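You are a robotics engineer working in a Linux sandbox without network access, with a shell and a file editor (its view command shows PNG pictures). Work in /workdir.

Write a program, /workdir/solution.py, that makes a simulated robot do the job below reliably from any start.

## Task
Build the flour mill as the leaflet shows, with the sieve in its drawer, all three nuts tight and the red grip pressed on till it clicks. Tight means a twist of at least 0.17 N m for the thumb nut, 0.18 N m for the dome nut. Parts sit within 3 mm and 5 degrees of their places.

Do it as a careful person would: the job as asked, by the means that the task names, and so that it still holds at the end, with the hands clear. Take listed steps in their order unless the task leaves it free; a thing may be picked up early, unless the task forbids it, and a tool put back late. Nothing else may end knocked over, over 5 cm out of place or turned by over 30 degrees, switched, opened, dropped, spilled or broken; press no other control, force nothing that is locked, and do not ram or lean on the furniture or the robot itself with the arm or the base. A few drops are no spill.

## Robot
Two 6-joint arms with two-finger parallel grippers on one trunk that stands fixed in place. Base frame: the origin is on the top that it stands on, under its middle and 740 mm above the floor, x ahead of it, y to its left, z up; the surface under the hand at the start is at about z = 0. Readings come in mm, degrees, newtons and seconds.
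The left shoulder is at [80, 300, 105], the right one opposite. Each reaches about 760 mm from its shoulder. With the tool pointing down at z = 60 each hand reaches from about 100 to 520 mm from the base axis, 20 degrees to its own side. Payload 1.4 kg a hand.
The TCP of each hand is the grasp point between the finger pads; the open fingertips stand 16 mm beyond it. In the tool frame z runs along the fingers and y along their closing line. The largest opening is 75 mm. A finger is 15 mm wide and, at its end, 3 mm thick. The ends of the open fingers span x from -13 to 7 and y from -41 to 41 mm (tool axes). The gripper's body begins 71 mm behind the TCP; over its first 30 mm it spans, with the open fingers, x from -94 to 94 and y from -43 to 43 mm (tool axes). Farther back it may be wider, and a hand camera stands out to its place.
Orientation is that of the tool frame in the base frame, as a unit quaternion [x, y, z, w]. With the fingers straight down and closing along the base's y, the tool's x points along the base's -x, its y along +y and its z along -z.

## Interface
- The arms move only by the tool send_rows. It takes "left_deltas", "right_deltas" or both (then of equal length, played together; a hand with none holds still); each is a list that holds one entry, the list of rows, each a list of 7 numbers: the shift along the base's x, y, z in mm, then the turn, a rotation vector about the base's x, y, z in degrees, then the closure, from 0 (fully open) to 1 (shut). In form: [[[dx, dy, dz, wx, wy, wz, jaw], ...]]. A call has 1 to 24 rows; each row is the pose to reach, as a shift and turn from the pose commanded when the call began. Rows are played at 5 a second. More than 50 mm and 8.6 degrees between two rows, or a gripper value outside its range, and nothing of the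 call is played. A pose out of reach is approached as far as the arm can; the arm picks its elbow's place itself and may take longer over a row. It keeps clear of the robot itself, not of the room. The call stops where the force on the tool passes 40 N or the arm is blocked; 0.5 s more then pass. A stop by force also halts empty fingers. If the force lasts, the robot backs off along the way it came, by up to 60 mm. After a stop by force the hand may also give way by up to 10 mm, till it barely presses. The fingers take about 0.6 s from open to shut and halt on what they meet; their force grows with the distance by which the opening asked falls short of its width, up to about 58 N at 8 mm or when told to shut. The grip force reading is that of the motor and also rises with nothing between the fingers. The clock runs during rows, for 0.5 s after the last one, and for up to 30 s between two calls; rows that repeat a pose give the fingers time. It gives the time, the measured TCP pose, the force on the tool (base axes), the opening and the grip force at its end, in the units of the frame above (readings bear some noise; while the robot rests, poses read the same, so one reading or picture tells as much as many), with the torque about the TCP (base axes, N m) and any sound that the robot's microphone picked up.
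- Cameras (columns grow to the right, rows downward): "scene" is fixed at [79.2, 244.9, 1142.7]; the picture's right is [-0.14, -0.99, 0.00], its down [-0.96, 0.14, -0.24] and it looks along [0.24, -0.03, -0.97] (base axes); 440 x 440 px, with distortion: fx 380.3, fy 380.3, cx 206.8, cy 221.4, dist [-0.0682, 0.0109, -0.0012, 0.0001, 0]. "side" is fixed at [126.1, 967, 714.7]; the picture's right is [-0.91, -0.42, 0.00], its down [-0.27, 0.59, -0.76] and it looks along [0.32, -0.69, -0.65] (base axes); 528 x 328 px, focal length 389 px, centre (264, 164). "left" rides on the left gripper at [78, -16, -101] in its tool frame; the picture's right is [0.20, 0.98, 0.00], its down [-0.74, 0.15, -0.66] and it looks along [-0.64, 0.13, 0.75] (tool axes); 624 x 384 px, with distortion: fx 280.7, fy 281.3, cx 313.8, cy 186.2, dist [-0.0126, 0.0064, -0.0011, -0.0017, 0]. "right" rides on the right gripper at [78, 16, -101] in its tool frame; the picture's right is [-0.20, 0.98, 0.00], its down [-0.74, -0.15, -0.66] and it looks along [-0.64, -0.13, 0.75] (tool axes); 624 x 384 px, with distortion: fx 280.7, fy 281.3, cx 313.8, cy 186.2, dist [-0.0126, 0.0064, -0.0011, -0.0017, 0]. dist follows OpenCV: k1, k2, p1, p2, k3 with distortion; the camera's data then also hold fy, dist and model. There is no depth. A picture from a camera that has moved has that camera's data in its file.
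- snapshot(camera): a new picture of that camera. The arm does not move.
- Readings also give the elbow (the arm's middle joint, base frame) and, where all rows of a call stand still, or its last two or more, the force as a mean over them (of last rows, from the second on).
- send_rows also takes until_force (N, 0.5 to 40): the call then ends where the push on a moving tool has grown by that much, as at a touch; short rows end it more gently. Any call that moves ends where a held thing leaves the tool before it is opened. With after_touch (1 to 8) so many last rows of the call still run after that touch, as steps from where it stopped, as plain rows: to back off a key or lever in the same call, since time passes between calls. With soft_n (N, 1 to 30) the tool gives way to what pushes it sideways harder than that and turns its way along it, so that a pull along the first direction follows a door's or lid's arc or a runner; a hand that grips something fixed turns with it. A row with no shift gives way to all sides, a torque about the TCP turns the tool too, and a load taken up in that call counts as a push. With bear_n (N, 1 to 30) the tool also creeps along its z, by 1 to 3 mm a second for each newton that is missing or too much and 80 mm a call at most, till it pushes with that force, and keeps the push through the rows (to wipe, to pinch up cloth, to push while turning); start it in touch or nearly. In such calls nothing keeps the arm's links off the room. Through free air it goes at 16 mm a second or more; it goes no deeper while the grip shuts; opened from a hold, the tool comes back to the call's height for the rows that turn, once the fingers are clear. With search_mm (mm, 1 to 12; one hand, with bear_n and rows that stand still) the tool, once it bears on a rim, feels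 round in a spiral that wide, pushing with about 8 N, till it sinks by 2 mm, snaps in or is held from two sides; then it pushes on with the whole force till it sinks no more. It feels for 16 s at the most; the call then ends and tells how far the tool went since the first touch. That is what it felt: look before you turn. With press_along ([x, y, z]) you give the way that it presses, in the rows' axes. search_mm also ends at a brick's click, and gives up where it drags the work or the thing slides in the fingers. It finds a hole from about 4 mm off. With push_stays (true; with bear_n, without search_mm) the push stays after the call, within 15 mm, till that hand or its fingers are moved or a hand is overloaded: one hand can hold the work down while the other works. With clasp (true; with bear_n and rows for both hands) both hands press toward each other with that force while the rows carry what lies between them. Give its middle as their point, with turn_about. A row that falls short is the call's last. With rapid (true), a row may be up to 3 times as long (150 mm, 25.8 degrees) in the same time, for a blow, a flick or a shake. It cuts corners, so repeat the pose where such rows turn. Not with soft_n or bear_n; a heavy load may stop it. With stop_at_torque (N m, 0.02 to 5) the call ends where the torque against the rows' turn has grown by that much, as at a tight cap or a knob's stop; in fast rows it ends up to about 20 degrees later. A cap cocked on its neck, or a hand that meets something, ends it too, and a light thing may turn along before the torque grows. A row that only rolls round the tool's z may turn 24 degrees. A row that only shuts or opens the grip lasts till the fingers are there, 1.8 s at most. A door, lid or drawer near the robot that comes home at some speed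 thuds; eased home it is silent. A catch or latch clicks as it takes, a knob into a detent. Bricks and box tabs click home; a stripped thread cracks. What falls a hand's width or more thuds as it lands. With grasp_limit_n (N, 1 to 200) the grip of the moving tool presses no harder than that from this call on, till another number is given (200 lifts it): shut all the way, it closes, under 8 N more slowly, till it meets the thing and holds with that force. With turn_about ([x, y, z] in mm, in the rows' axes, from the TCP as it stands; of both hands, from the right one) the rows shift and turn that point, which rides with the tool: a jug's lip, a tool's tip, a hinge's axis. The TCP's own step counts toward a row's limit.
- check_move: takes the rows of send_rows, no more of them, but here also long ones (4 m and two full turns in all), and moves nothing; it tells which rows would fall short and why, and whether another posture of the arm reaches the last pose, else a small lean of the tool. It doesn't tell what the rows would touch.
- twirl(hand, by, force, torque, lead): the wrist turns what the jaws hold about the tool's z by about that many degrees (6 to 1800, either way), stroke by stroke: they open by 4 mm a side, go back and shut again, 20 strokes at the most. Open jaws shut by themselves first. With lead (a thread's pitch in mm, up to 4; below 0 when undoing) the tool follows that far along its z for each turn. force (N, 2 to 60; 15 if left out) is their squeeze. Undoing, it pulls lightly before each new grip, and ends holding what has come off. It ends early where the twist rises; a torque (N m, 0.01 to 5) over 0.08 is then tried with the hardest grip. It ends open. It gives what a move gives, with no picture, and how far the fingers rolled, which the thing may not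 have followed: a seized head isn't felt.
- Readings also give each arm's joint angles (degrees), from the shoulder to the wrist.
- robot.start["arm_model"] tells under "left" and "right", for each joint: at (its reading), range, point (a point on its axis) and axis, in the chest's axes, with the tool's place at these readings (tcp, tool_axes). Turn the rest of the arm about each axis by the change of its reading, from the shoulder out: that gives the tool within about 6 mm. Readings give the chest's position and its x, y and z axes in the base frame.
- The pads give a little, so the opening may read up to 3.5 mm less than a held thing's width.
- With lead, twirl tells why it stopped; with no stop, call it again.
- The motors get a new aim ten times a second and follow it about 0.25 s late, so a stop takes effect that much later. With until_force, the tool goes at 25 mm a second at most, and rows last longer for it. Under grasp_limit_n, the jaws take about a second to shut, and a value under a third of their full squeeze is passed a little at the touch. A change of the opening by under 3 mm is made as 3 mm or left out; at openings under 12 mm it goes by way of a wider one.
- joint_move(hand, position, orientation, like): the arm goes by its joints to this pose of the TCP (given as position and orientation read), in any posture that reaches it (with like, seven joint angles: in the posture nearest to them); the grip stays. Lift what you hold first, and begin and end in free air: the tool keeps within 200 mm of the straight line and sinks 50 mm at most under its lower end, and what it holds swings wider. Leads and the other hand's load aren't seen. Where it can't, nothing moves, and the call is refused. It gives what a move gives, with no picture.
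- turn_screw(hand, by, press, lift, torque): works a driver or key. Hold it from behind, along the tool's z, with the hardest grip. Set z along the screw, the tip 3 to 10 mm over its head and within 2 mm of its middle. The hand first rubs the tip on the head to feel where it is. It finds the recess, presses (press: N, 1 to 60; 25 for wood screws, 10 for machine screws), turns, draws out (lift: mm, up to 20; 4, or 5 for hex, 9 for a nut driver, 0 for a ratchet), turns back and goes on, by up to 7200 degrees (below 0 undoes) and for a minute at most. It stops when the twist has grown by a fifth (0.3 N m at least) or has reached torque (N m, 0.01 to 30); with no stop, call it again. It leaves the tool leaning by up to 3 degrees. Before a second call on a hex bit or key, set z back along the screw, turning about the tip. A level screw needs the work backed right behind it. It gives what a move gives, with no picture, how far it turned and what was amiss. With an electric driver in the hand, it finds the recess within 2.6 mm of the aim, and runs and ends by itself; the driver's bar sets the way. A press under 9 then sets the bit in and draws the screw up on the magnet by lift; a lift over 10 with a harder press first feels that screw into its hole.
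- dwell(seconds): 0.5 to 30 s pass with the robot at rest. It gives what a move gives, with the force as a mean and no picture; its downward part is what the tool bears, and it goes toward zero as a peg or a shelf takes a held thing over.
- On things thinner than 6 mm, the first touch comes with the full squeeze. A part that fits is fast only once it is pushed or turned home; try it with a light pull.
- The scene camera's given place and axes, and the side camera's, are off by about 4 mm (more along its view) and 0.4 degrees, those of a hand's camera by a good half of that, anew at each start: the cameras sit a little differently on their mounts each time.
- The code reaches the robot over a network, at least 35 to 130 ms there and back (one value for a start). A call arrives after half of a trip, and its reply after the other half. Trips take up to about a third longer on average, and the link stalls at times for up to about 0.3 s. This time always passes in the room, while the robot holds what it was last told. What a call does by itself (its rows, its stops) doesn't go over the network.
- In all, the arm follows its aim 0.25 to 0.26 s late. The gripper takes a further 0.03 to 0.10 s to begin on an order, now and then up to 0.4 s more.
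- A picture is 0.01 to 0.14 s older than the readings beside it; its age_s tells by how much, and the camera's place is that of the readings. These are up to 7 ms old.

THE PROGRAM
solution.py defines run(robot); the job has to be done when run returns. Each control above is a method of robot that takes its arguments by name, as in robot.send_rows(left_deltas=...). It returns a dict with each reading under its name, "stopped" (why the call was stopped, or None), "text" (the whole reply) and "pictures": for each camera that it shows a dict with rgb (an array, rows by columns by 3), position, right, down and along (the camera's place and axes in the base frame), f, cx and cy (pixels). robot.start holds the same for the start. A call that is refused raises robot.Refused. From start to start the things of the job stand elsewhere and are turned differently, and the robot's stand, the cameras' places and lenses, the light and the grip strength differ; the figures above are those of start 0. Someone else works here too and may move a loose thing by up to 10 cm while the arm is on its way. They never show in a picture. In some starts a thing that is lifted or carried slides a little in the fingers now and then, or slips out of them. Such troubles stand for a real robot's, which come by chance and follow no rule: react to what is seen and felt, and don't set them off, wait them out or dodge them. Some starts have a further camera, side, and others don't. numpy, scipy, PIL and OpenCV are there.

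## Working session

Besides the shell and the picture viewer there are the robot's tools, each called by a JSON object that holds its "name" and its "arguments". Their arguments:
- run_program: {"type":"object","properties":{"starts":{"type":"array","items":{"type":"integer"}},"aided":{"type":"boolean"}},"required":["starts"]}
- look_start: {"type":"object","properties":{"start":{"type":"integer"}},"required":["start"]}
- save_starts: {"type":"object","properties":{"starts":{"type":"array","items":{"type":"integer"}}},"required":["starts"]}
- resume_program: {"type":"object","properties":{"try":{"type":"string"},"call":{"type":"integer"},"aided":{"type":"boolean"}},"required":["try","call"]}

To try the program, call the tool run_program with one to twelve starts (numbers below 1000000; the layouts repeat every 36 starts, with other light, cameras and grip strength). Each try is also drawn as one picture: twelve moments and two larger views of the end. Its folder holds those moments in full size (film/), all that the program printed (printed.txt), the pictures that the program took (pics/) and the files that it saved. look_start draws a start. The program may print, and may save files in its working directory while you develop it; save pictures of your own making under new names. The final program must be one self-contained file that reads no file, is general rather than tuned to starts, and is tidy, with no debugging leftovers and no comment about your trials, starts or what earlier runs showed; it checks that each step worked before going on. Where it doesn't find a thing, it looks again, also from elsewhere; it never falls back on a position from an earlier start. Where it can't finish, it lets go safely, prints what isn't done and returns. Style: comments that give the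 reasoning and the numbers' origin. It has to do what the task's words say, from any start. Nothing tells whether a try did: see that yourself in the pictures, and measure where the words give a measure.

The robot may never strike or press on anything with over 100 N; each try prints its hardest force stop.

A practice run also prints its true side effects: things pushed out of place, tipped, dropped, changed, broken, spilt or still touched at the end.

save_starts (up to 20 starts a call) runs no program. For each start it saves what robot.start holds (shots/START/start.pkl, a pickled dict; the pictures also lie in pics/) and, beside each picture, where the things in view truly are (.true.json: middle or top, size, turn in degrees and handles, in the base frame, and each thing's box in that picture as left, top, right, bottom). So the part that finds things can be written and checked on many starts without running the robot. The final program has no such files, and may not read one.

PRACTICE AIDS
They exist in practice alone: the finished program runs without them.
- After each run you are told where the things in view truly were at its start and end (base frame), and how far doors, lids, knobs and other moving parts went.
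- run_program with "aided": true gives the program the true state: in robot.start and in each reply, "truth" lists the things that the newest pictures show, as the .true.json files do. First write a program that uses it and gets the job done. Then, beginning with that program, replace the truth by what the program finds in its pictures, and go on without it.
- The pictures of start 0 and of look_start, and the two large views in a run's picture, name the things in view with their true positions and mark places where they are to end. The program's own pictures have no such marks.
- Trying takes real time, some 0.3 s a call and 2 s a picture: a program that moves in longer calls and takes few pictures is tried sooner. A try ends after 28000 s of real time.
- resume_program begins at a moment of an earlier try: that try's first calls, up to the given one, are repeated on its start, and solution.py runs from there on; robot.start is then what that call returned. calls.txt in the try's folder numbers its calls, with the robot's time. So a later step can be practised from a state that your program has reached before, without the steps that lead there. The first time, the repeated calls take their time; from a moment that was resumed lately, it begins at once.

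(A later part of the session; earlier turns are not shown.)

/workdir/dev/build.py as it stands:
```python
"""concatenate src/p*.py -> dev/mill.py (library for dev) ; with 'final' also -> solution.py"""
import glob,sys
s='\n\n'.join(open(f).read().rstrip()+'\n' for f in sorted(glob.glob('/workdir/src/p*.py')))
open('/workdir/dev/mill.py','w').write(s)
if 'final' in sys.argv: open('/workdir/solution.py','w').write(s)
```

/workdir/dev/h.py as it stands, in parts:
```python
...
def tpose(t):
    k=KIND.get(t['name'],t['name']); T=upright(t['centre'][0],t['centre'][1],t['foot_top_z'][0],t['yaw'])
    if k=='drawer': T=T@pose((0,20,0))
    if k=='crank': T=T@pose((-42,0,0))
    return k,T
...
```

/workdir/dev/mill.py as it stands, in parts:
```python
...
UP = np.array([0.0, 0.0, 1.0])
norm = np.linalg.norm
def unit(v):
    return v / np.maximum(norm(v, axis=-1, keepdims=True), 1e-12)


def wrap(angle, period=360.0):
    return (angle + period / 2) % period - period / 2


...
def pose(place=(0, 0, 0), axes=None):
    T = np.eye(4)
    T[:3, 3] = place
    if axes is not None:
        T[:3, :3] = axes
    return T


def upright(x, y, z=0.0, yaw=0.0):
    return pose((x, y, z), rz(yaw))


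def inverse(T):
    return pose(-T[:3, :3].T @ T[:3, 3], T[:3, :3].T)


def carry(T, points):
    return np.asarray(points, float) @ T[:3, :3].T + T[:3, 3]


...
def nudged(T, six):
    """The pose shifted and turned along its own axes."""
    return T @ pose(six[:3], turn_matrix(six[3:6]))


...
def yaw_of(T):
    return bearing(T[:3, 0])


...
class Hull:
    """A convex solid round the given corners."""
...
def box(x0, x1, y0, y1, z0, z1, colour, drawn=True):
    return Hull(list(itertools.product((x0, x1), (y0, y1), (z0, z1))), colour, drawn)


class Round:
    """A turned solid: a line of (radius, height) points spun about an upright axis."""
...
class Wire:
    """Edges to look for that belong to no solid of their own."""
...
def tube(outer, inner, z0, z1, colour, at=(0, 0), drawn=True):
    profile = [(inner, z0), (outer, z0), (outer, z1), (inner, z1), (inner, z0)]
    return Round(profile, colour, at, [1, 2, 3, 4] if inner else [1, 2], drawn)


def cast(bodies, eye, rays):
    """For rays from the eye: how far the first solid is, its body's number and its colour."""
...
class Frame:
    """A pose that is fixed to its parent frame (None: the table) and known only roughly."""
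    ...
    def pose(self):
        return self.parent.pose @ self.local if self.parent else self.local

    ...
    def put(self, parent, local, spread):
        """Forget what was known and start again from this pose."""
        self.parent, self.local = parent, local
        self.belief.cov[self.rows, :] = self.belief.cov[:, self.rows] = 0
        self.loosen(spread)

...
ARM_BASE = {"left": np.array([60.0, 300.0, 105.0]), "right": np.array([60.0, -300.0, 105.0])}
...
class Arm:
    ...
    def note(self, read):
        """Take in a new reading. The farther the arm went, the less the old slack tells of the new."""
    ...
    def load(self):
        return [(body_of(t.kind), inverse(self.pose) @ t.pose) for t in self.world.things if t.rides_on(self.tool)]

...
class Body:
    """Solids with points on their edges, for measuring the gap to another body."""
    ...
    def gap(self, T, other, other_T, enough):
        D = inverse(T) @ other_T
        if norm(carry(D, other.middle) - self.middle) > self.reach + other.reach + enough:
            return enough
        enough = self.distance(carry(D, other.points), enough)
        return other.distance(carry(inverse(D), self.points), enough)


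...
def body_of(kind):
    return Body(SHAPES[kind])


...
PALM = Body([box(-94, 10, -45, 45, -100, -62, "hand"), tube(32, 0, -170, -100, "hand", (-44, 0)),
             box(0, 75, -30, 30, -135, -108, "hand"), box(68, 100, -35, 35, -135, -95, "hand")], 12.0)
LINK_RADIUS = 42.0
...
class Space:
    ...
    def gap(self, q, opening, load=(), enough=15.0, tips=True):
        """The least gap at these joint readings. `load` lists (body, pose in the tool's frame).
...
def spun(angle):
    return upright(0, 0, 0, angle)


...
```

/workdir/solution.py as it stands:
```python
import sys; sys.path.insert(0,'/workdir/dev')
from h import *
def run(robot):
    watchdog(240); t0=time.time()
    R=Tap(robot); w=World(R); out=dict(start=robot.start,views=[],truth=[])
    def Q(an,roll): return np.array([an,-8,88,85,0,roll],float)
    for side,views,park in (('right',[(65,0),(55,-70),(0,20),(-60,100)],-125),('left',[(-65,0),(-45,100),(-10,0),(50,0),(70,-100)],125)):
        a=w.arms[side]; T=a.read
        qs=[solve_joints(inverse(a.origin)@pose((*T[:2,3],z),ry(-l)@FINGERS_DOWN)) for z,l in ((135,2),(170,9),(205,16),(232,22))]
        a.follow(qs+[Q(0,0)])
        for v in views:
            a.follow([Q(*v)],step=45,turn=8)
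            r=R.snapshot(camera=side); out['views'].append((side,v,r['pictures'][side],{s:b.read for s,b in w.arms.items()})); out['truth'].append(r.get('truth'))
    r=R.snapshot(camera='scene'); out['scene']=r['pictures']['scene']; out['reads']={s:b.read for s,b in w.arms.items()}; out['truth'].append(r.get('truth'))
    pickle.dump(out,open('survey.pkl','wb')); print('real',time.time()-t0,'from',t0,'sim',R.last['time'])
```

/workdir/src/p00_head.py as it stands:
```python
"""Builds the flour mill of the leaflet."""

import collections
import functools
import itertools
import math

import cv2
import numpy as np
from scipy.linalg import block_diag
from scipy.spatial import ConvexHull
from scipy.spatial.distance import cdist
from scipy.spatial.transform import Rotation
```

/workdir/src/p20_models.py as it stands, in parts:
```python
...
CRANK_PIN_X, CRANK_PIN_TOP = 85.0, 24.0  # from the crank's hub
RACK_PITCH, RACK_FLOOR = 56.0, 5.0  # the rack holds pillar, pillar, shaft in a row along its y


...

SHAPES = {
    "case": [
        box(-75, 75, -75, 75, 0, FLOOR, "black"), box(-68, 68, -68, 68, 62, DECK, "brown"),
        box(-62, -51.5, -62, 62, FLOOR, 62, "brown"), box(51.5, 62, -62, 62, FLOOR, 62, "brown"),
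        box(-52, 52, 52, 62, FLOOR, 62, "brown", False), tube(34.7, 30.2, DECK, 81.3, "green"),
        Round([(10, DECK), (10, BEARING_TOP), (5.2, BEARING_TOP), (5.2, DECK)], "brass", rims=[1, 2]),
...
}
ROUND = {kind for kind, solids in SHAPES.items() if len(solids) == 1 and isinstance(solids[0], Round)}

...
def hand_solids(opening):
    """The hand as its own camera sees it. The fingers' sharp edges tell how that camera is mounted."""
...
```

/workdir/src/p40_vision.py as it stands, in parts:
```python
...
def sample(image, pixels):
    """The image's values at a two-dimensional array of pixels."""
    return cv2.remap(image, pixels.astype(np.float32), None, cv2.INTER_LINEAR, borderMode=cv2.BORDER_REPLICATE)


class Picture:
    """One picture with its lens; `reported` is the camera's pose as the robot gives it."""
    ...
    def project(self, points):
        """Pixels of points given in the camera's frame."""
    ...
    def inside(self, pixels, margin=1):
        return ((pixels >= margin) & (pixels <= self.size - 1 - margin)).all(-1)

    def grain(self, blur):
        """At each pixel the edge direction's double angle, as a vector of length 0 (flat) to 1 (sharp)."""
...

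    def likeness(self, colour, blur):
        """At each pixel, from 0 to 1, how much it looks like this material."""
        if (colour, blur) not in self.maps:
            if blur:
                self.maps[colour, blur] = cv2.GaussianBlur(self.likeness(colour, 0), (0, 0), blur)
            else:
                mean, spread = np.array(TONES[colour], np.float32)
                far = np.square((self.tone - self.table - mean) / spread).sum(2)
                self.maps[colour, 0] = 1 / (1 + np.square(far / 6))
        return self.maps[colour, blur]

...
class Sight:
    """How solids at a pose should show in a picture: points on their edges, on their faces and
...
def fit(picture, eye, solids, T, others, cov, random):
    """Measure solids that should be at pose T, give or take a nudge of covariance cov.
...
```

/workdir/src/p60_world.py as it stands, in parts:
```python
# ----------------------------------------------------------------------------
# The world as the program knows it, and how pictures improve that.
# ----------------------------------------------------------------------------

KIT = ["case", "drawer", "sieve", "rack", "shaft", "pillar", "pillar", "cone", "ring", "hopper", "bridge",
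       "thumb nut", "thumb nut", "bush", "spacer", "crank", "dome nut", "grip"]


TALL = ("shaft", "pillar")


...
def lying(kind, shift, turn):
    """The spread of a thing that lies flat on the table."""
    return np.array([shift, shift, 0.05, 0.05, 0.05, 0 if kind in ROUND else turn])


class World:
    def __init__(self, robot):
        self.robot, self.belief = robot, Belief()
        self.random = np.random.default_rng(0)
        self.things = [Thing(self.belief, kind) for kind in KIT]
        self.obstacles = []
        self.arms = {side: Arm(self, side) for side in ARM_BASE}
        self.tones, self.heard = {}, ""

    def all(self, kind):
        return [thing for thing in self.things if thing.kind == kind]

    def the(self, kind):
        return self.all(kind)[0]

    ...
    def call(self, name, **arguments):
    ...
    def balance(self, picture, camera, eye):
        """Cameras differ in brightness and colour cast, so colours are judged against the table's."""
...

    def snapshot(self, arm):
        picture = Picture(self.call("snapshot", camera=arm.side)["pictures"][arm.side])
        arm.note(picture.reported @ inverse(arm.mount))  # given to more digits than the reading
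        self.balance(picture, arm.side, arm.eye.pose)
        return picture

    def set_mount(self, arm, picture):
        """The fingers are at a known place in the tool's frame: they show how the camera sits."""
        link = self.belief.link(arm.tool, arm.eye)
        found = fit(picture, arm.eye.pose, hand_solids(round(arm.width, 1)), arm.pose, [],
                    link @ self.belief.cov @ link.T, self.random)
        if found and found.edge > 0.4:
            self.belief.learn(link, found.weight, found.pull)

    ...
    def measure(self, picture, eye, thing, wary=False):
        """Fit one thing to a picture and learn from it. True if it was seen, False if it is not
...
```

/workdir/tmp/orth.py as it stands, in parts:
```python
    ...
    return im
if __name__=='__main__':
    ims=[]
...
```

View /workdir/tmp/m.png

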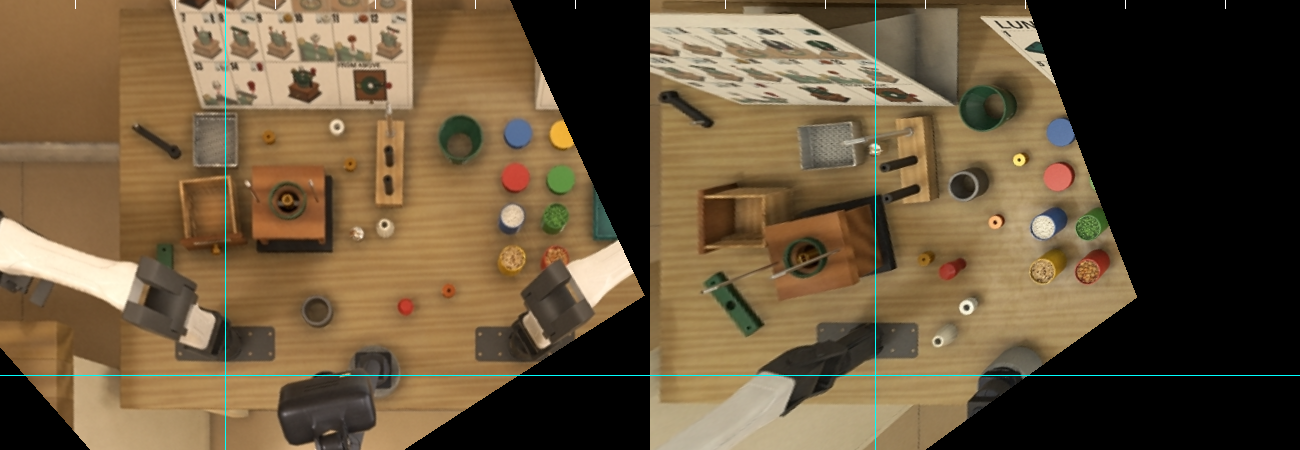

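```bash
cd /workdir; export PYTHONPATH=$PYTHONPATH:/workdir/tmp:/workdir/dev:/workdir/src OMP_NUM_THREADS=1; python - <<'E'
import re
def sub(f,a,b,n=1):
    s=open(f).read(); assert s.count(a)>=1,(f,a); open(f,'w').write(s.replace(a,b) if n==0 else s.replace(a,b,n))
sub('src/p20_models.py','''RACK_PITCH, RACK_FLOOR = 56.0, 5.0  # the rack holds pillar, pillar, shaft in a row along its y
''','''RACK_FLOOR, RACKED = 5.0, (("pillar", -56.0), ("pillar", 0.0), ("shaft", 56.0))  # along the rack's y
LEAFLET = [(x, y, z) for x, z in ((0, 0), (148.5, 257)) for y in (-210, 210)]  # A3, leaning back by 30 degrees
''')
sub('src/p20_models.py','''SHAPES = {
''','''SHAPES = {
    "leaflet": [Hull(LEAFLET + [(150, -210, 0), (150, 210, 0)], "paper", False),
                Wire(LEAFLET, [(0, 1), (2, 3), (0, 2), (1, 3)])],
''')
sub('src/p20_models.py','''ROUND = {''','''SHAPES["full rack"] = SHAPES["rack"] + [Round(s.profile + (0, RACK_FLOOR), s.colour, (0, y), s.rims)
                                        for kind, y in RACKED for s in SHAPES[kind]]
ROUND = {''')
sub('src/p40_vision.py','''    "red":''','''    "paper": ((0.25, -0.20, -0.22), (0.25, 0.06, 0.08)),
    "red":''')
sub('src/p40_vision.py','''            else:
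                mean, spread''','''            elif colour == "mirror":  # it has no colour of its own, but it glitters
                self.maps[colour, 0] = self.sharpness()
            else:
                mean, spread''')
sub('src/p40_vision.py','''    def likeness(self''','''    def sharpness(self):
        self.grain(1.0)
        return norm(self.maps["tensor"], axis=2)

    def likeness(self''')
sub('src/p60_world.py','''KIT = ["case", "drawer", "sieve", "rack", "shaft", "pillar", "pillar", "cone", "ring", "hopper", "bridge",
       "thumb nut", "thumb nut", "bush", "spacer", "crank", "dome nut", "grip"]


TALL = ("shaft", "pillar")
''','''KIT = ["leaflet", "leaflet", "case", "drawer", "sieve", "rack", "shaft", "pillar", "pillar", "cone", "ring",
       "hopper", "bridge", "thumb nut", "thumb nut", "bush", "spacer", "crank", "dome nut", "grip"]
TALL = ("shaft", "pillar")

# The robot's own fixed parts, as the scene camera shows them: the mast, and the arms' feet and plates.
STAND = [tube(56, 0, 0, 70, "robot"), tube(36, 0, 70, 700, "robot"),
         *(tube(42, 0, 0, 105, "robot", (60, y)) for y in (-300, 300)),
         *(box(24, 98, y - 103, y + 103, 0, 8, "robot") for y in (-300, 300))]
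''')
sub('src/p60_world.py','''        self.obstacles = []
        self.arms = {side: Arm(self, side) for side in ARM_BASE}
''','''        self.obstacles = [(Body([solid], 12.0), np.eye(4)) for solid in STAND[:2] + STAND[4:]]
        self.arms = {side: Arm(self, side) for side in ARM_BASE}
        self.builder, self.helper = self.arms["left"], self.arms["right"]
        self.overhead = Frame(self.belief, None, Picture(robot.start["pictures"]["scene"]).reported,
                              [3, 3, 6, 0.3, 0.3, 0.3])
''')
sub('src/p60_world.py','''    def snapshot(self, arm):
        picture = Picture(self.call("snapshot", camera=arm.side)["pictures"][arm.side])
        arm.note(picture.reported @ inverse(arm.mount))  # given to more digits than the reading
        self.balance(picture, arm.side, arm.eye.pose)
        return picture
''','''    def snapshot(self, arm=None):
        """A picture from an arm's camera, or else from the scene camera."""
        camera = arm.side if arm else "scene"
        picture = Picture(self.call("snapshot", camera=camera)["pictures"][camera])
        if arm:
            arm.note(picture.reported @ inverse(arm.mount))  # given to more digits than the reading
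        self.balance(picture, camera, (arm.eye if arm else self.overhead).pose)
        return picture
''')
sub('src/p00_head.py','import collections\n','import collections\nimport contextlib\n')
sub('src/p00_head.py','from scipy.spatial import','from scipy.ndimage import binary_fill_holes\nfrom scipy.spatial import')
E
cat > src/p62_find.py <<'E'
# ----------------------------------------------------------------------------
# Finding things. All pictures are laid over one chart of the table, where a
# thing's colour falls on the same place from every side. The best places on
# that chart are then judged by fitting the thing's edges to the pictures.
# ----------------------------------------------------------------------------

CELL = 3.0
CHART = np.stack(np.meshgrid(np.arange(-10, 700, CELL), np.arange(-760, 780, CELL), indexing="ij"), -1)

# What a thing is sought by: a colour, the height at which that shows best, and the turns that this
# colour alone does not tell apart. The rack is sought with its pillars and shaft in it.
SIGNS = {
    "leaflet": ("paper", 10, (0,)), "case": ("brown", 74, (0, 90, 180, 270)),
    "drawer": ("wood", 30, (0, 90, 180, 270)), "sieve": ("mesh", 6, (0, 90)), "full rack": ("black", 55, (0, 180)),
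    "bridge": ("green", 8, (0,)), "crank": ("black", 8, (0, 180)), "hopper": ("green", 35, (0,)),
    "ring": ("grey", 22, (0,)), "pillar": ("black", 50, (0,)), "cone": ("cream", 12, (0,)),
    "bush": ("white", 15, (0,)), "grip": ("red", 28, (0,)), "spacer": ("copper", 7, (0,)),
    "thumb nut": ("brass", 9, (0,)), "dome nut": ("mirror", 12, (0,)),
}
SIZES = (("leaflet", "case"), ("drawer", "sieve", "rack", "bridge", "crank", "hopper", "ring"),
         ("pillar", "cone", "bush", "grip", "spacer", "thumb nut", "dome nut"))


def link_solids(arm):
    """The upper arm and forearm as (solids, pose), for telling what they hide."""
    points = carry(arm.base.pose, arm.joints.points[1:4])
    for a, b in zip(points, points[1:]):
        axes = Rotation.align_vectors([b - a], [UP])[0].as_matrix()
        yield [tube(LINK_RADIUS + 6, 0, -30, norm(b - a) + 30, "robot")], pose(a, axes)


class View:
    """A picture that is kept, with the arms as they stood for it."""

    def __init__(self, world, arm=None):
        self.world, self.picture = world, world.snapshot(arm)
        self.eye = arm.eye if arm else world.overhead
        self.reads = [(a, a.read) for a in world.arms.values()]
        self.settle()

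    @contextlib.contextmanager
    def recalled(self):
        now = [(arm, arm.read) for arm, _ in self.reads]
        for arm, read in self.reads:
            arm.note(read)
        yield
        self.settle()
        for arm, read in now:
            arm.note(read)

    def settle(self):
        """Keep the camera's pose and the robot's shape as they are now believed to have been."""
        self.at, self.robot = self.eye.pose, [(STAND, np.eye(4))]
        for arm, _ in self.reads:
            self.robot += [([s for s in hand_solids(round(arm.width, 1)) if s.reach], arm.pose), *link_solids(arm)]
            if arm.eye is not self.eye:
                self.robot.append((PALM.solids, arm.pose))
        self.depth = None

    def hiders(self):
        return self.robot + [(t.solids, t.pose) for t in self.world.things if t.known]

    def weights(self, points):
        """The points' pixels, and how finely each is seen: 0 where it is hidden or out of view."""
        picture = self.picture
        if self.depth is None:
            grid = np.stack(np.meshgrid(*(np.arange(1.5, n, 4) for n in picture.size)), -1)
            depth = cast(self.hiders(), self.at[:3, 3], picture.rays(grid) @ self.at[:3, :3].T)[0]
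            self.depth = cv2.erode(np.minimum(depth, 9999).reshape(grid.shape[:2]), np.ones((2, 2)))
        local = carry(inverse(self.at).astype(np.float32), points)
        pixels, far = picture.project(local), norm(local, axis=-1)
        cells = np.clip(pixels / 4, 0, np.array(self.depth.shape[::-1]) - 1).astype(int)
        seen = (local[..., 2] > 0.55 * far) & picture.inside(pixels, 2) & (far < self.depth[cells[..., 1], cells[..., 0]])
        return pixels, seen * picture.focal[0] / far * np.sqrt(np.abs(self.at[2, 3] - points[..., 2]) / far)


def chart(views, quality, height):
    """The mean over the views of quality(picture), at each place of the chart at that height."""
    points = np.dstack([CHART, np.full(CHART.shape[:2], height)])
    total, weights = 0.0, 0.08
    for view in views:
        pixels, weight = view.weights(points)
        total, weights = total + weight * sample(quality(view.picture), pixels), weights + weight
    return (total / weights).astype(np.float32)


def middle_of(kind):
    return body_of(kind).middle * (1, 1, 0)


@functools.lru_cache(maxsize=None)
def template(kind, yaw):
    """Positive where the thing shows its colour from above, negative just round it."""
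    n = int(body_of(kind).reach / CELL) + 5
    grid = np.stack(np.meshgrid(*[np.arange(-n, n + 1) * CELL] * 2, indexing="ij"), -1).reshape(-1, 2)
    T = spun(yaw) @ pose(-middle_of(kind))
    rays = unit(np.c_[grid, np.full(len(grid), -1e4)])
    on = (cast([(SHAPES[kind], T)], UP * 1e4, rays)[2] == SIGNS[kind][0]).reshape(2 * n + 1, -1)
    whole = binary_fill_holes(on).astype(np.uint8)
    off = cv2.dilate(whole, cv2.getStructuringElement(cv2.MORPH_ELLIPSE, (9, 9))) > whole
    return (on / on.sum() - off / off.sum()).astype(np.float32)


def likely_places(views, kind, count):
    """The best matches of a thing's template on the chart, as (match, pose)."""
    colour, height, turns = SIGNS[kind]
    plan = chart(views, lambda picture: picture.likeness(colour, 0.7), height)
    yaws = [0] if kind in ROUND else [-8, 0, 8] if kind == "leaflet" else range(0, turns[-1] and turns[1] or 180, 9)
    if kind in ("sieve", "drawer"):
        yaws = range(0, 180, 9)
    matches = np.array([cv2.filter2D(plan, -1, template(kind, yaw), borderType=cv2.BORDER_CONSTANT) for yaw in yaws])
    best = matches.max(0)
    for _ in range(count):
        i, j = np.unravel_index(best.argmax(), best.shape)
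        yield best[i, j], upright(*CHART[i, j], 0, yaws[matches[:, i, j].argmax()])
        best[norm(CHART - CHART[i, j], axis=2) < 0.8 * body_of(kind).reach + 6] = -1


def judge(world, views, kind, T):
    """Fit a thing near T to the views that show it best: the evidence for it, and the fitted pose."""
    body = body_of(kind)
    points = carry(T, body.points[::len(body.points) // 30 + 1])
    ranked = sorted(((view.weights(points)[1].mean(), n) for n, view in enumerate(views)), reverse=True)
    spread = np.array([7, 7, 1.5, 0.5, 0.5, 0 if kind in ROUND else 7]) * ([4, 4, 1, 1, 1, 0.6] if kind == "leaflet" else 1)
    evidence, confirmed = 0.0, 0
    for weight, n in ranked[:4]:
        view = views[n]
        found = weight > 0.05 and fit(view.picture, view.at, SHAPES[kind], T, view.hiders(),
                                      np.diag(spread ** 2), world.random)
        if not found:
            continue
        evidence += (found.score - 0.4) * min(1.0, found.count / 40)
        world.note("   fit", kind, n, round(weight, 2), found.count, round(found.edge, 2), found.fill and round(found.fill, 2), found.good)
        if found.good:
            T = nudged(T, found.nudge)
            T, confirmed = upright(*T[:2, 3], 0, yaw_of(T)), confirmed + 1
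            spread = np.minimum(spread, [4, 4, 2, 1, 1, 2.5])
        elif evidence < -0.25:
            break
    return evidence, confirmed, T


def locate(world, views, things):
    """Seek these things on the table. Those that are found become known."""
    for thing in things:
        thing.known = False
    for size in SIZES:
        for view in views:
            view.depth = None
        offers = []
        for kind in size:
            wanted = sum(thing.kind == kind for thing in things)
            model = "full rack" if kind == "rack" else kind
            for match, place in likely_places(views, model, wanted + 2) if wanted else ():
                if match > 0.06:
                    trials = [judge(world, views, model, place @ spun(turn) @ pose(-middle_of(model)))
                              for turn in SIGNS[model][2]]
                    evidence, confirmed, T = max(trials, key=lambda trial: trial[0])
                    world.note("offer", kind, round(match, 2), [round(t[0], 2) for t in trials], confirmed, T[:2, 3], round(yaw_of(T)))
                    offers.append((evidence + match, confirmed, kind, T))
        for score, confirmed, kind, T in sorted(offers, key=lambda offer: -offer[0]):
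            thing = next((t for t in things if t.kind == kind and not t.known), None)
            overlaps = any(body_of(kind).gap(T, body_of(t.kind), t.pose, 0.0) < -4 for t in world.things if t.known)
            if thing and not overlaps and score > (0.25 if confirmed else 0.4):
                thing.put(None, T, lying(kind, 8, 6))
                thing.known = True
                if kind == "rack":
                    stock(world, thing)


def stock(world, rack):
    for kind, y in RACKED:
        thing = next(t for t in world.all(kind) if not t.known)
        thing.put(rack, pose((0, y, RACK_FLOOR)), [0.8, 0.8, 0.5, 1, 1, 0])
        thing.known = True


def learn_from(world, views, things):
    """Measure the things in all views, those that show largest first: they are the hardest to mistake."""
    def size(view, thing):
        body = body_of(thing.kind)
        points = carry(thing.pose, body.points[::len(body.points) // 30 + 1])
        local = carry(inverse(view.at), points)
        share = ((local[:, 2] > 0) & view.picture.inside(view.picture.project(local))).mean()
        return share * min(body.reach, 110) * view.picture.focal[0] / norm(local, axis=1).mean()

    def shown(view):
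        return sorted(((size(view, t), n, t) for n, t in enumerate(things) if t.known), reverse=True)

    for view in sorted(views, key=lambda v: (v.eye is not world.overhead, -sum(s for s, _, _ in shown(v)))):
        with view.recalled():
            for pixels, _, thing in shown(view):
                if pixels > 6:
                    world.measure(view.picture, view.eye, thing)
    for view in views:
        with view.recalled():
            pass
E
cat > dev/det.py <<'E'
"""offline detector test on runs/*/survey.pkl"""
from h import *
import h
class Replay:
    class Refused(Exception): pass
    def __init__(s,d): s.d=d; s.start=d['start']; s.next=None
    def snapshot(s,camera): return dict(pictures={camera:s.next})
def views_of(d):
    R=Replay(d); w=World(R); V=[]
    for s,a in w.arms.items(): w.set_mount(a,Picture(R.start['pictures'][s]))
    for side,v,pic,reads in d['views']:
        for s,a in w.arms.items(): a.note(reads[s])
        R.next=pic; V.append(View(w,w.arms[side]))
    R.next=d['scene']; V.append(View(w)); return w,V
def true_list(d):
    T={}
    for L in [d['start']['truth']]+d['truth']:
        for t in (L['things'] if isinstance(L,dict) else L or []): T[t['name'],tuple(t['centre'][:2])]=tpose(t)
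    return list(T.values())
def report(w,d,kinds=None):
    out=[]; errs=[]
    for k,T in true_list(d):
        if kinds and k not in kinds: continue
        c=[t for t in w.all(k) if t.known]
        if not c: out.append(f'MISSING {k} {T[:2,3]}'); continue
        t=min(c,key=lambda t:norm(t.place-T[:3,3])); e=norm((t.place-T[:3,3])[:2]); y=0 if k in ROUND else wrap(yaw_of(t.pose)-yaw_of(T),180 if k in('bridge','sieve') else 360)
        errs.append(e)
        if e>12 or abs(y)>5: out.append(f'WRONG {k} {T[:2,3]} e{e:.0f} y{y:.0f}')
    return f'med {np.median(errs):.1f} max {max(errs):.1f} '+'; '.join(out)
def picture_of(w,V,name):
    ims=[]
    for v in V:
        im=v.picture.rgb[:,:,::-1].copy()
        for t in w.things:
            if t.known and norm(t.place-v.at[:3,3])<2000:
                s=Sight(v.picture,v.at,t.solids,t.pose,v.robot+[(o.solids,o.pose) for o in w.things if o.known and o is not t])
                for u in s.pixels(s.points): im[int(round(u[1])),int(round(u[0]))]=(255,255,0)
        if v.eye is w.overhead: im=np.pad(cv2.resize(im,(384,384),interpolation=cv2.INTER_AREA),((0,0),(0,240),(0,0)))
        else: im=im[::-1,::-1]
        ims.append(im)
    ims+=[ims[0]*0]*(12-len(ims)); cv2.imwrite(name,np.vstack([np.hstack(ims[i:i+3]) for i in (0,3,6,9)]))
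if __name__=='__main__':
    verbose='-v' in sys.argv; World.note=(lambda s,*a:print(*a)) if verbose else (lambda s,*a:None)
    def lf(s,picture,eye,thing,found,wide):
        if verbose: print('  meas',thing.kind,found.count,round(found.edge,2),found.fill and round(found.fill,2),round(found.surprise),found.good)
    World.log_fit=lf
    args=[a for a in sys.argv[1:] if a[0]!='-']
    for f in sorted(glob.glob('/workdir/runs/*/survey.pkl'),key=lambda f:int(f.split('start')[1].split('/')[0])):
        n=f.split('start')[1].split('/')[0]
        if args and n not in args: continue
        d=pickle.load(open(f,'rb')); t0=time.time(); w,V=views_of(d)
        marks=[t for t in w.things if t.kind in SIZES[0]+SIZES[1] and t.kind not in('rack','crank')]
        locate(w,V[-1:],marks); r1=report(w,d,[t.kind for t in marks]); t1=time.time()
        learn_from(w,V,marks); t2=time.time()
        for t in w.things: t.known=False
        rest=[t for t in w.things if t.kind not in TALL]
        locate(w,V,rest); t3=time.time(); learn_from(w,V,w.things)
        print(n,f'[{t1-t0:.0f} {t2-t1:.0f} {t3-t2:.0f} {time.time()-t3:.0f}s] scene:',r1,'|| all:',report(w,d),'| leaf',[t.place[:2].round().tolist() for t in w.all('leaflet') if t.known],'grip',w.the('grip').known and w.the('grip').place[:2],flush=True)
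        if args: picture_of(w,V,'/workdir/tmp/m.png')
E
python dev/build.py; timeout 300 python dev/det.py 45 -v | grep -v "^   fit" | cut -c1-160 | grep -v meas
```

```text
offer leaflet 0.32 [np.float64(0.57)] 1 [531.6  39.6] 1
offer leaflet 0.19 [np.float64(0.3)] 1 [532.7 -32.8] 0
offer leaflet 0.14 [np.float64(-0.04)] 0 [515. 317.] 0
offer leaflet 0.13 [np.float64(-0.09)] 0 [-3.3 75.6] 8
offer case 0.42 [np.float64(0.48), np.float64(0.38), np.float64(0.49), np.float64(0.38)] 1 [415.9  36.5] -101
offer case 0.22 [np.float64(-0.13), np.float64(-0.1), np.float64(-0.11), np.float64(-0.12)] 0 [209. 203.] 90
offer drawer 0.31 [np.float64(0.13), np.float64(0.15), np.float64(0.06), np.float64(0.2)] 1 [192.5 213.3] -4
offer drawer 0.31 [np.float64(-0.15), np.float64(-0.2), np.float64(-0.18), np.float64(-0.16)] 0 [655.9 366.8] 9
offer drawer 0.3 [np.float64(-0.15), np.float64(-0.15), np.float64(-0.14), np.float64(-0.17)] 0 [ 676. -364.] -90
offer sieve 0.57 [np.float64(0.64), np.float64(0.25)] 1 [337.5 239.6] 153
offer sieve 0.17 [np.float64(-0.14), np.float64(-0.17)] 0 [ 293. -388.] 0
offer sieve 0.11 [np.float64(0.05), np.float64(0.08)] 0 [368. 293.] -117
offer bridge 0.52 [np.float64(0.54)] 1 [411.2 352.1] 1
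offer bridge 0.25 [np.float64(0.13)] 1 [471.3 353. ] 1
offer bridge 0.23 [np.float64(0.14)] 0 [347. 350.] 0
offer hopper 0.45 [np.float64(0.49)] 1 [ 495.5 -245.4] 0
offer hopper 0.15 [np.float64(-0.12)] 0 [440. 323.] 0
offer hopper 0.15 [np.float64(-0.23)] 0 [386. 356.] 0
offer ring 0.33 [np.float64(0.4)] 1 [ 314.9 -228.5] 0
offer ring 0.3 [np.float64(-0.1)] 0 [  58.9 -235. ] 0
offer ring 0.26 [np.float64(-0.17)] 0 [ 496.9 -247. ] 0Traceback (most recent call last):
  File "/workdir/dev/det.py", line 54, in <module>
    learn_from(w,V,marks); t2=time.time()
    ~~~~~~~~~~^^^^^^^^^^^
  File "/workdir/dev/mill.py", line 1478, in learn_from
    world.measure(view.picture, view.eye, thing)
    ~~~~~~~~~~~~~^^^^^^^^^^^^^^^^^^^^^^^^^^^^^^^
  File "/workdir/dev/mill.py", line 1250, in measure
    found = fit(*scene, cov, self.random)
  File "/workdir/dev/mill.py", line 794, in fit
    sight = Sight(picture, eye, solids, T, others)
  File "/workdir/dev/mill.py", line 697, in __init__
    keep[keep] = self.unhidden(points[keep])
                 ~~~~~~~~~~~~~^^^^^^^^^^^^^^
  File "/workdir/dev/mill.py", line 706, in unhidden
    free = cast(self.bodies, self.eye, unit(rays))[0] > far - 1.0
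           ~~~~^^^^^^^^^^^^^^^^^^^^^^^^^^^^^^^^^^^
  File "/workdir/dev/mill.py", line 271, in cast
    t = solid.hit(e, d[near])
        ^^^^^^^^^
AttributeError: 'Wire' object has no attribute 'hit'
```

```bash
cd /workdir; export PYTHONPATH=$PYTHONPATH:/workdir/tmp:/workdir/dev:/workdir/src OMP_NUM_THREADS=1; cat > dev/ed.py <<'E'
def sub(f,a,b,n=1):
    f=f if '/' in f else __import__('glob').glob(f'/workdir/src/{f}*.py')[0]
    s=open(f).read(); assert s.count(a)>=1,(f,a); open(f,'w').write(s.replace(a,b) if n==0 else s.replace(a,b,n))
E
python - <<'E'
from ed import sub
sub('p10','            if len(near):\n','            if len(near) and solid.reach:\n')
sub('p60','''[([s for s in hand_solids(round(arm.width, 1)) if s.reach], arm.pose)
                         for arm in self.arms.values()]''','[(hand_solids(round(arm.width, 1)), arm.pose) for arm in self.arms.values()]')
sub('p62','[s for s in hand_solids(round(arm.width, 1)) if s.reach]','hand_solids(round(arm.width, 1))')
sub('p62','[round(t[0], 2) for t in trials]','np.array([t[0] for t in trials]) * 10')
E
python dev/build.py; timeout 300 python dev/det.py 45 -v | grep -v "^   fit" | cut -c1-260 | grep -v meas | tail -n +23
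```

```text
offer leaflet 0.2 [6.8] 3 [ 528.4 -583.4] -1
offer leaflet 0.17 [5.] 0 [ 551. -106.] 0
offer leaflet 0.17 [-3.2] 0 [209.7 579.6] 8
offer case 0.23 [20.  15.  21.  14.8] 4 [415.9  33.8] -101
offer case 0.21 [-3.7 -2.7 -3.4 -3.4] 0 [200. 194.] 90
offer case 0.1 [-3.8 -2.6 -4.2 -4.5] 0 [347. -61.] 117
offer drawer 0.28 [-4.4 -4.7 -3.1 -3.8] 0 [676. 302.] -90
offer drawer 0.25 [14.6 -2.7  3.6 -2.3] 4 [195.7 198.5] 175
offer drawer 0.24 [-4.2 -4.2 -4.1 -3.3] 0 [269. 457.] 0
offer sieve 0.57 [17.6  5.6] 4 [341.1 237.4] 153
offer sieve 0.15 [-3.  -3.1] 0 [290. 740.] 90
offer sieve 0.12 [-4.  -2.8] 0 [ 314. -391.] 153
offer rack 0.35 [-4.6 -5.2] 0 [  86. -367.] 0
offer rack 0.34 [2.9 2. ] 1 [ 361.  -119.7] 94
offer rack 0.27 [-2.9 -5.1] 0 [  44. -256.] 81
offer bridge 0.49 [20.5] 4 [412.7 347.9] 0
offer bridge 0.24 [10.9] 3 [394.9 348.4] 0
offer bridge 0.23 [-3.3] 0 [ 503. -217.] 27
offer crank 0.5 [ 7.1 18. ] 4 [609.1 347.7] 179
offer crank 0.35 [6.5 7.1] 1 [359.8 107.4] -100
offer crank 0.33 [3.4 5.7] 3 [375.2 -25.7] -14
offer hopper 0.31 [21.6] 4 [ 491.8 -246.1] 0
offer hopper 0.15 [-3.8] 0 [371. 317.] 0
offer hopper 0.13 [20.8] 3 [ 492.3 -246.8] 0
offer ring 0.28 [15.1] 4 [ 314.  -229.1] 0
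offer ring 0.25 [-2.9] 0 [  67.9 -232. ] 0
offer ring 0.22 [-2.6] 0 [ 73.9 233. ] 0
offer cone 0.59 [14.4] 3 [206.1  71. ] 0
offer cone 0.4 [2.4] 1 [275.2 -82.8] 0
offer cone 0.37 [-3.5] 0 [  5. 452.] 0
offer bush 0.71 [24.6] 4 [274.2 -80.4] 0
offer bush 0.52 [1.1] 1 [202.8  72.7] 0
offer bush 0.5 [-0.4] 1 [ 536.3 -735.7] 0
offer grip 0.55 [15.2] 3 [ 372.9 -311.6] 0
offer grip 0.52 [0.7] 0 [ 206. -475.] 0
offer grip 0.25 [2.4] 1 [ 227.1 -446.1] 0
offer spacer 0.68 [26.2] 4 [251.   13.3] 0
offer spacer 0.08 [-1.4] 0 [ 220.9 -445. ] 0
offer spacer 0.06 [26.2] 4 [252.2  13.2] 0
offer thumb nut 0.55 [22.2] 4 [ 232.3 -160.5] 0
offer thumb nut 0.44 [14.7] 3 [ 272.1 -316.2] 0
offer thumb nut 0.22 [0.3] 1 [ 220.9 -362.9] 0
offer thumb nut 0.21 [-1.1] 0 [ 452. -469.] 0
offer dome nut 0.4 [2.7] 4 [204.9 -64.4] 0
offer dome nut 0.37 [-0.3] 1 [ 244.5 -758.7] 0
offer dome nut 0.36 [-0.1] 2 [ 495.6 -246.2] 0
45 [6 4 25 5s] scene: med 4.9 max 7.8 WRONG drawer [195.3 206.1] e8 y-179 || all: med 5.3 max 149.9 WRONG shaft [ 473. -106.] e150 y0; WRONG pillar [ 361. -114.] e19 y0; WRONG pillar [ 417. -110.] e19 y0 | leaf [[534.0, 38.0], [530.0, -597.0]] grip [ 373.3 -30
```

```bash
cd /workdir; export PYTHONPATH=$PYTHONPATH:/workdir/tmp:/workdir/dev:/workdir/src OMP_NUM_THREADS=1; python - <<'E'
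from ed import sub
s=open('src/p62_find.py').read()
a=s.index('def middle_of'); b=s.index('def stock(')
s=s[:a]+'''def from_above(kind, T):
    """A small chart, round the origin, of where a thing at T shows the colour that it is sought by."""
    n = int(body_of(kind).reach / CELL) + 12
    grid = np.stack(np.meshgrid(*[np.arange(-n, n + 1) * CELL] * 2, indexing="ij"), -1)
    rays = unit(np.c_[grid.reshape(-1, 2), np.full(grid.size // 2, -1e4)])
    return grid, (cast([(SHAPES[kind], T)], UP * 1e4, rays)[2] == SIGNS[kind][0]).reshape(grid.shape[:2])


@functools.lru_cache(maxsize=None)
def centred(kind):
    """The pose of a thing whose coloured patch is centred on the origin."""
    middle = body_of(kind).middle * (1, 1, 0)
    grid, on = from_above(kind, pose(-middle))
    return pose(-middle - (*grid[on].mean(0), 0))


@functools.lru_cache(maxsize=None)
def template(kind, yaw):
    """Positive on the coloured patch, negative just round it."""
    on = from_above(kind, spun(yaw) @ centred(kind))[1]
    whole = binary_fill_holes(on).astype(np.uint8)
    off = cv2.dilate(whole, cv2.getStructuringElement(cv2.MORPH_ELLIPSE, (9, 9))) > whole
    return (on / on.sum() - off / off.sum()).astype(np.float32)


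def likely_places(views, kind, count):
    """The best matches of a thing's template on the chart, as (match, pose of the patch)."""
    colour, height, _ = SIGNS[kind]
    plan = chart(views, lambda picture: picture.likeness(colour, 0.7), height)
    yaws = [0] if kind in ROUND else [-8, 0, 8] if kind == "leaflet" else range(0, 90 if kind == "case" else 180, 9)
    matches = np.array([cv2.filter2D(plan, -1, template(kind, yaw), borderType=cv2.BORDER_CONSTANT) for yaw in yaws])
    best = matches.max(0)
    for _ in range(count):
        i, j = np.unravel_index(best.argmax(), best.shape)
        yield best[i, j], upright(*CHART[i, j], 0, yaws[matches[:, i, j].argmax()])
        best[norm(CHART - CHART[i, j], axis=2) < 0.8 * body_of(kind).reach + 6] = -1


def ranked_views(views, kind, T):
    body = body_of(kind)
    points = carry(T, body.points[::len(body.points) // 30 + 1])
    weights = {view: view.weights(points)[1].mean() for view in views}
    return sorted((view for view in views if weights[view] > 0.05), key=weights.get, reverse=True)


def judge(world, views, kind, T):
    """Fit a thing near T to the views that show it best: the evidence for it, and the fitted pose."""
    spread = np.array([30, 30, 1.5, 0.5, 0.5, 4] if kind == "leaflet" else [7, 7, 1.5, 0.5, 0.5, 7 * (kind not in ROUND)])
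    chance = 0.3 if kind == "dome nut" else 0.4  # what a fit scores on things that it isn't meant for
    evidence = 0.0
    for view in ranked_views(views, kind, T)[:4]:
        found = fit(view.picture, view.at, SHAPES[kind], T, view.hiders(), np.diag(spread ** 2), world.random)
        if found:
            evidence += (found.score - chance) * min(1.0, found.count / 40)
        if found and found.good:
            T = nudged(T, found.nudge)
            T, spread = upright(*T[:2, 3], 0, yaw_of(T)), np.minimum(spread, [4, 4, 2, 1, 1, 2.5])
        if evidence < -0.12:
            break
    return evidence, T


def opening_shows(views, T):
    """Above zero if the case's black floor shows where it would at T, and its back wall likewise.
    Edges hardly tell this pose from the one half a turn on."""
    total = 0.0
    for view, side in itertools.product(views, (-1, 1)):
        if side * carry(inverse(T), view.at[:3, 3])[1] > 80:
            points = carry(T, [[(x, 64 * side, z) for x in range(-45, 46, 6)] for z in range(14, 58, 4)])
            pixels, weights = view.weights(points)
            rays = unit(points - view.at[:3, 3]).reshape(-1, 3)
            colours = [cast([(SHAPES["case"], T @ spun(turn))], view.at[:3, 3], rays)[2] for turn in (0, 180)]
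            for name in ("black", "brown"):
                likeness = sample(view.picture.likeness(name, 0), pixels) * weights
                total += likeness.ravel() @ ((colours[0] == name) * 1.0 - (colours[1] == name))
    return total


def offers_for(world, views, kind, wanted):
    """(score, pose) for the likeliest places of a kind of thing."""
    offers, enough = [], 0.06
    for match, place in likely_places(views, kind, wanted + 3):
        if match > enough:
            trials = [judge(world, views, kind, place @ spun(turn) @ centred(kind)) for turn in SIGNS[kind][2]]
            evidence, T = max(trials, key=lambda trial: trial[0])
            if kind == "case":
                world.note("opening", round(opening_shows(views, T), 1))
            if kind == "case" and opening_shows(views, T) < 0:
                T = T @ spun(180)
            world.note("offer", kind, round(match, 2), np.array([t[0] for t in trials]) * 10, T[:2, 3], round(yaw_of(T)))
            offers.append((evidence + match, T))
            if sum(score > 1.2 for score, _ in offers) >= wanted:
                enough = max(enough, 0.8 * match)
    return offers


def locate(world, views, things):
    """Seek these things on the table, the large ones first. Those that are found become known."""
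    for thing in things:
        thing.known = False
    for size in SIZES:
        for view in views:
            view.depth = None
        wanted = collections.Counter(thing.kind for thing in things if thing.kind in size)
        offers = [(score, kind, T) for kind in wanted
                  for score, T in offers_for(world, views, "full rack" if kind == "rack" else kind, wanted[kind])]
        for score, kind, T in sorted(offers, key=lambda offer: -offer[0]):
            thing = next((t for t in things if t.kind == kind and not t.known), None)
            overlaps = any(body_of(kind).gap(T, body_of(t.kind), t.pose, 0.0) < -4 for t in world.things if t.known)
            if thing and not overlaps and score > 0.3:
                thing.put(None, T, lying(kind, 8, 6))
                thing.known = True
                if kind == "rack":
                    stock(world, thing)


'''+s[b:]
open('src/p62_find.py','w').write(s)
sub('p62','"case": ("brown", 74, (0, 90, 180, 270))','"case": ("brown", 74, (0, 90))')
E
python dev/build.py; timeout 300 python -m cProfile -o tmp/prof dev/det.py 45 -v | grep -E "opening|rack|^45" | cut -c1-260; python -c "
import pstats; pstats.Stats('tmp/prof').sort_stats('cumtime').print_stats(24)" | grep -E "mill.py|cv2|built" | cut -c1-140
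```

```text
opening 0.0
opening 2.1
opening -422.3
opening 28.5
offer full rack 0.37 [-1.9 -2.9] [  89. -368.] 0
offer full rack 0.34 [ 3.8 18.3] [ 419.4 -112.3] -85
  meas rack 107 0.85 0.4 0 True
  meas rack 149 0.59 0.44 2 True
  meas rack 173 0.78 0.41 3 True
  meas rack 47 0.56 0.47 0 True
  meas rack 164 0.73 0.39 2 True
  meas rack 86 0.6 0.3 1 True
45 [4 3 19 7s] scene: med 4.7 max 5.6 WRONG case [416.  40.] e4 y-180 || all: med 2.8 max 3.8  | leaf [[537.0, 42.0], [537.0, 42.0]] grip [ 377.3 -307.1]
    397/1    0.005    0.000   36.151   36.151 {built-in method builtins.exec}
        2    0.002    0.001   22.805   11.403 /workdir/dev/mill.py:1466(locate)
       22    0.008    0.000   22.770    1.035 /workdir/dev/mill.py:1448(offers_for)
      320    0.170    0.001   20.622    0.064 /workdir/dev/mill.py:791(fit)
       86    0.014    0.000   12.220    0.142 /workdir/dev/mill.py:1415(judge)
     1373    0.284    0.000   10.546    0.008 /workdir/dev/mill.py:745(scores)
      113    0.159    0.001   10.417    0.092 /workdir/dev/mill.py:1395(likely_places)
      298    0.211    0.001    9.602    0.032 /workdir/dev/mill.py:767(search)
        2    0.007    0.004    9.411    4.705 /workdir/dev/mill.py:1493(learn_from)
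     4679    3.954    0.001    9.315    0.002 /workdir/dev/mill.py:260(cast)
      163    0.030    0.000    9.097    0.056 /workdir/dev/mill.py:1243(measure)
      735    0.184    0.000    8.231    0.011 /workdir/dev/mill.py:687(__init__)
       22    0.188    0.009    7.283    0.331 /workdir/dev/mill.py:1360(chart)
      664    0.155    0.000    6.121    0.009 /workdir/dev/mill.py:702(unhidden)
      702    1.101    0.002    5.697    0.008 /workdir/dev/mill.py:1346(weights)
    48902    3.602    0.000    5.210    0.000 /workdir/dev/mill.py:616(project)
    47660    0.128    0.000    5.149    0.000 /workdir/dev/mill.py:718(pixels)
     4735    0.723    0.000    4.918    0.001 /workdir/dev/mill.py:778(<lambda>)
     5331    0.183    0.000    4.074    0.001 /workdir/dev/mill.py:721(slopes)
     1671    0.178    0.000    2.231    0.001 /workdir/dev/mill.py:726(paint)
     8552    1.980    0.000    2.150    0.000 /workdir/dev/mill.py:211(hit)
```

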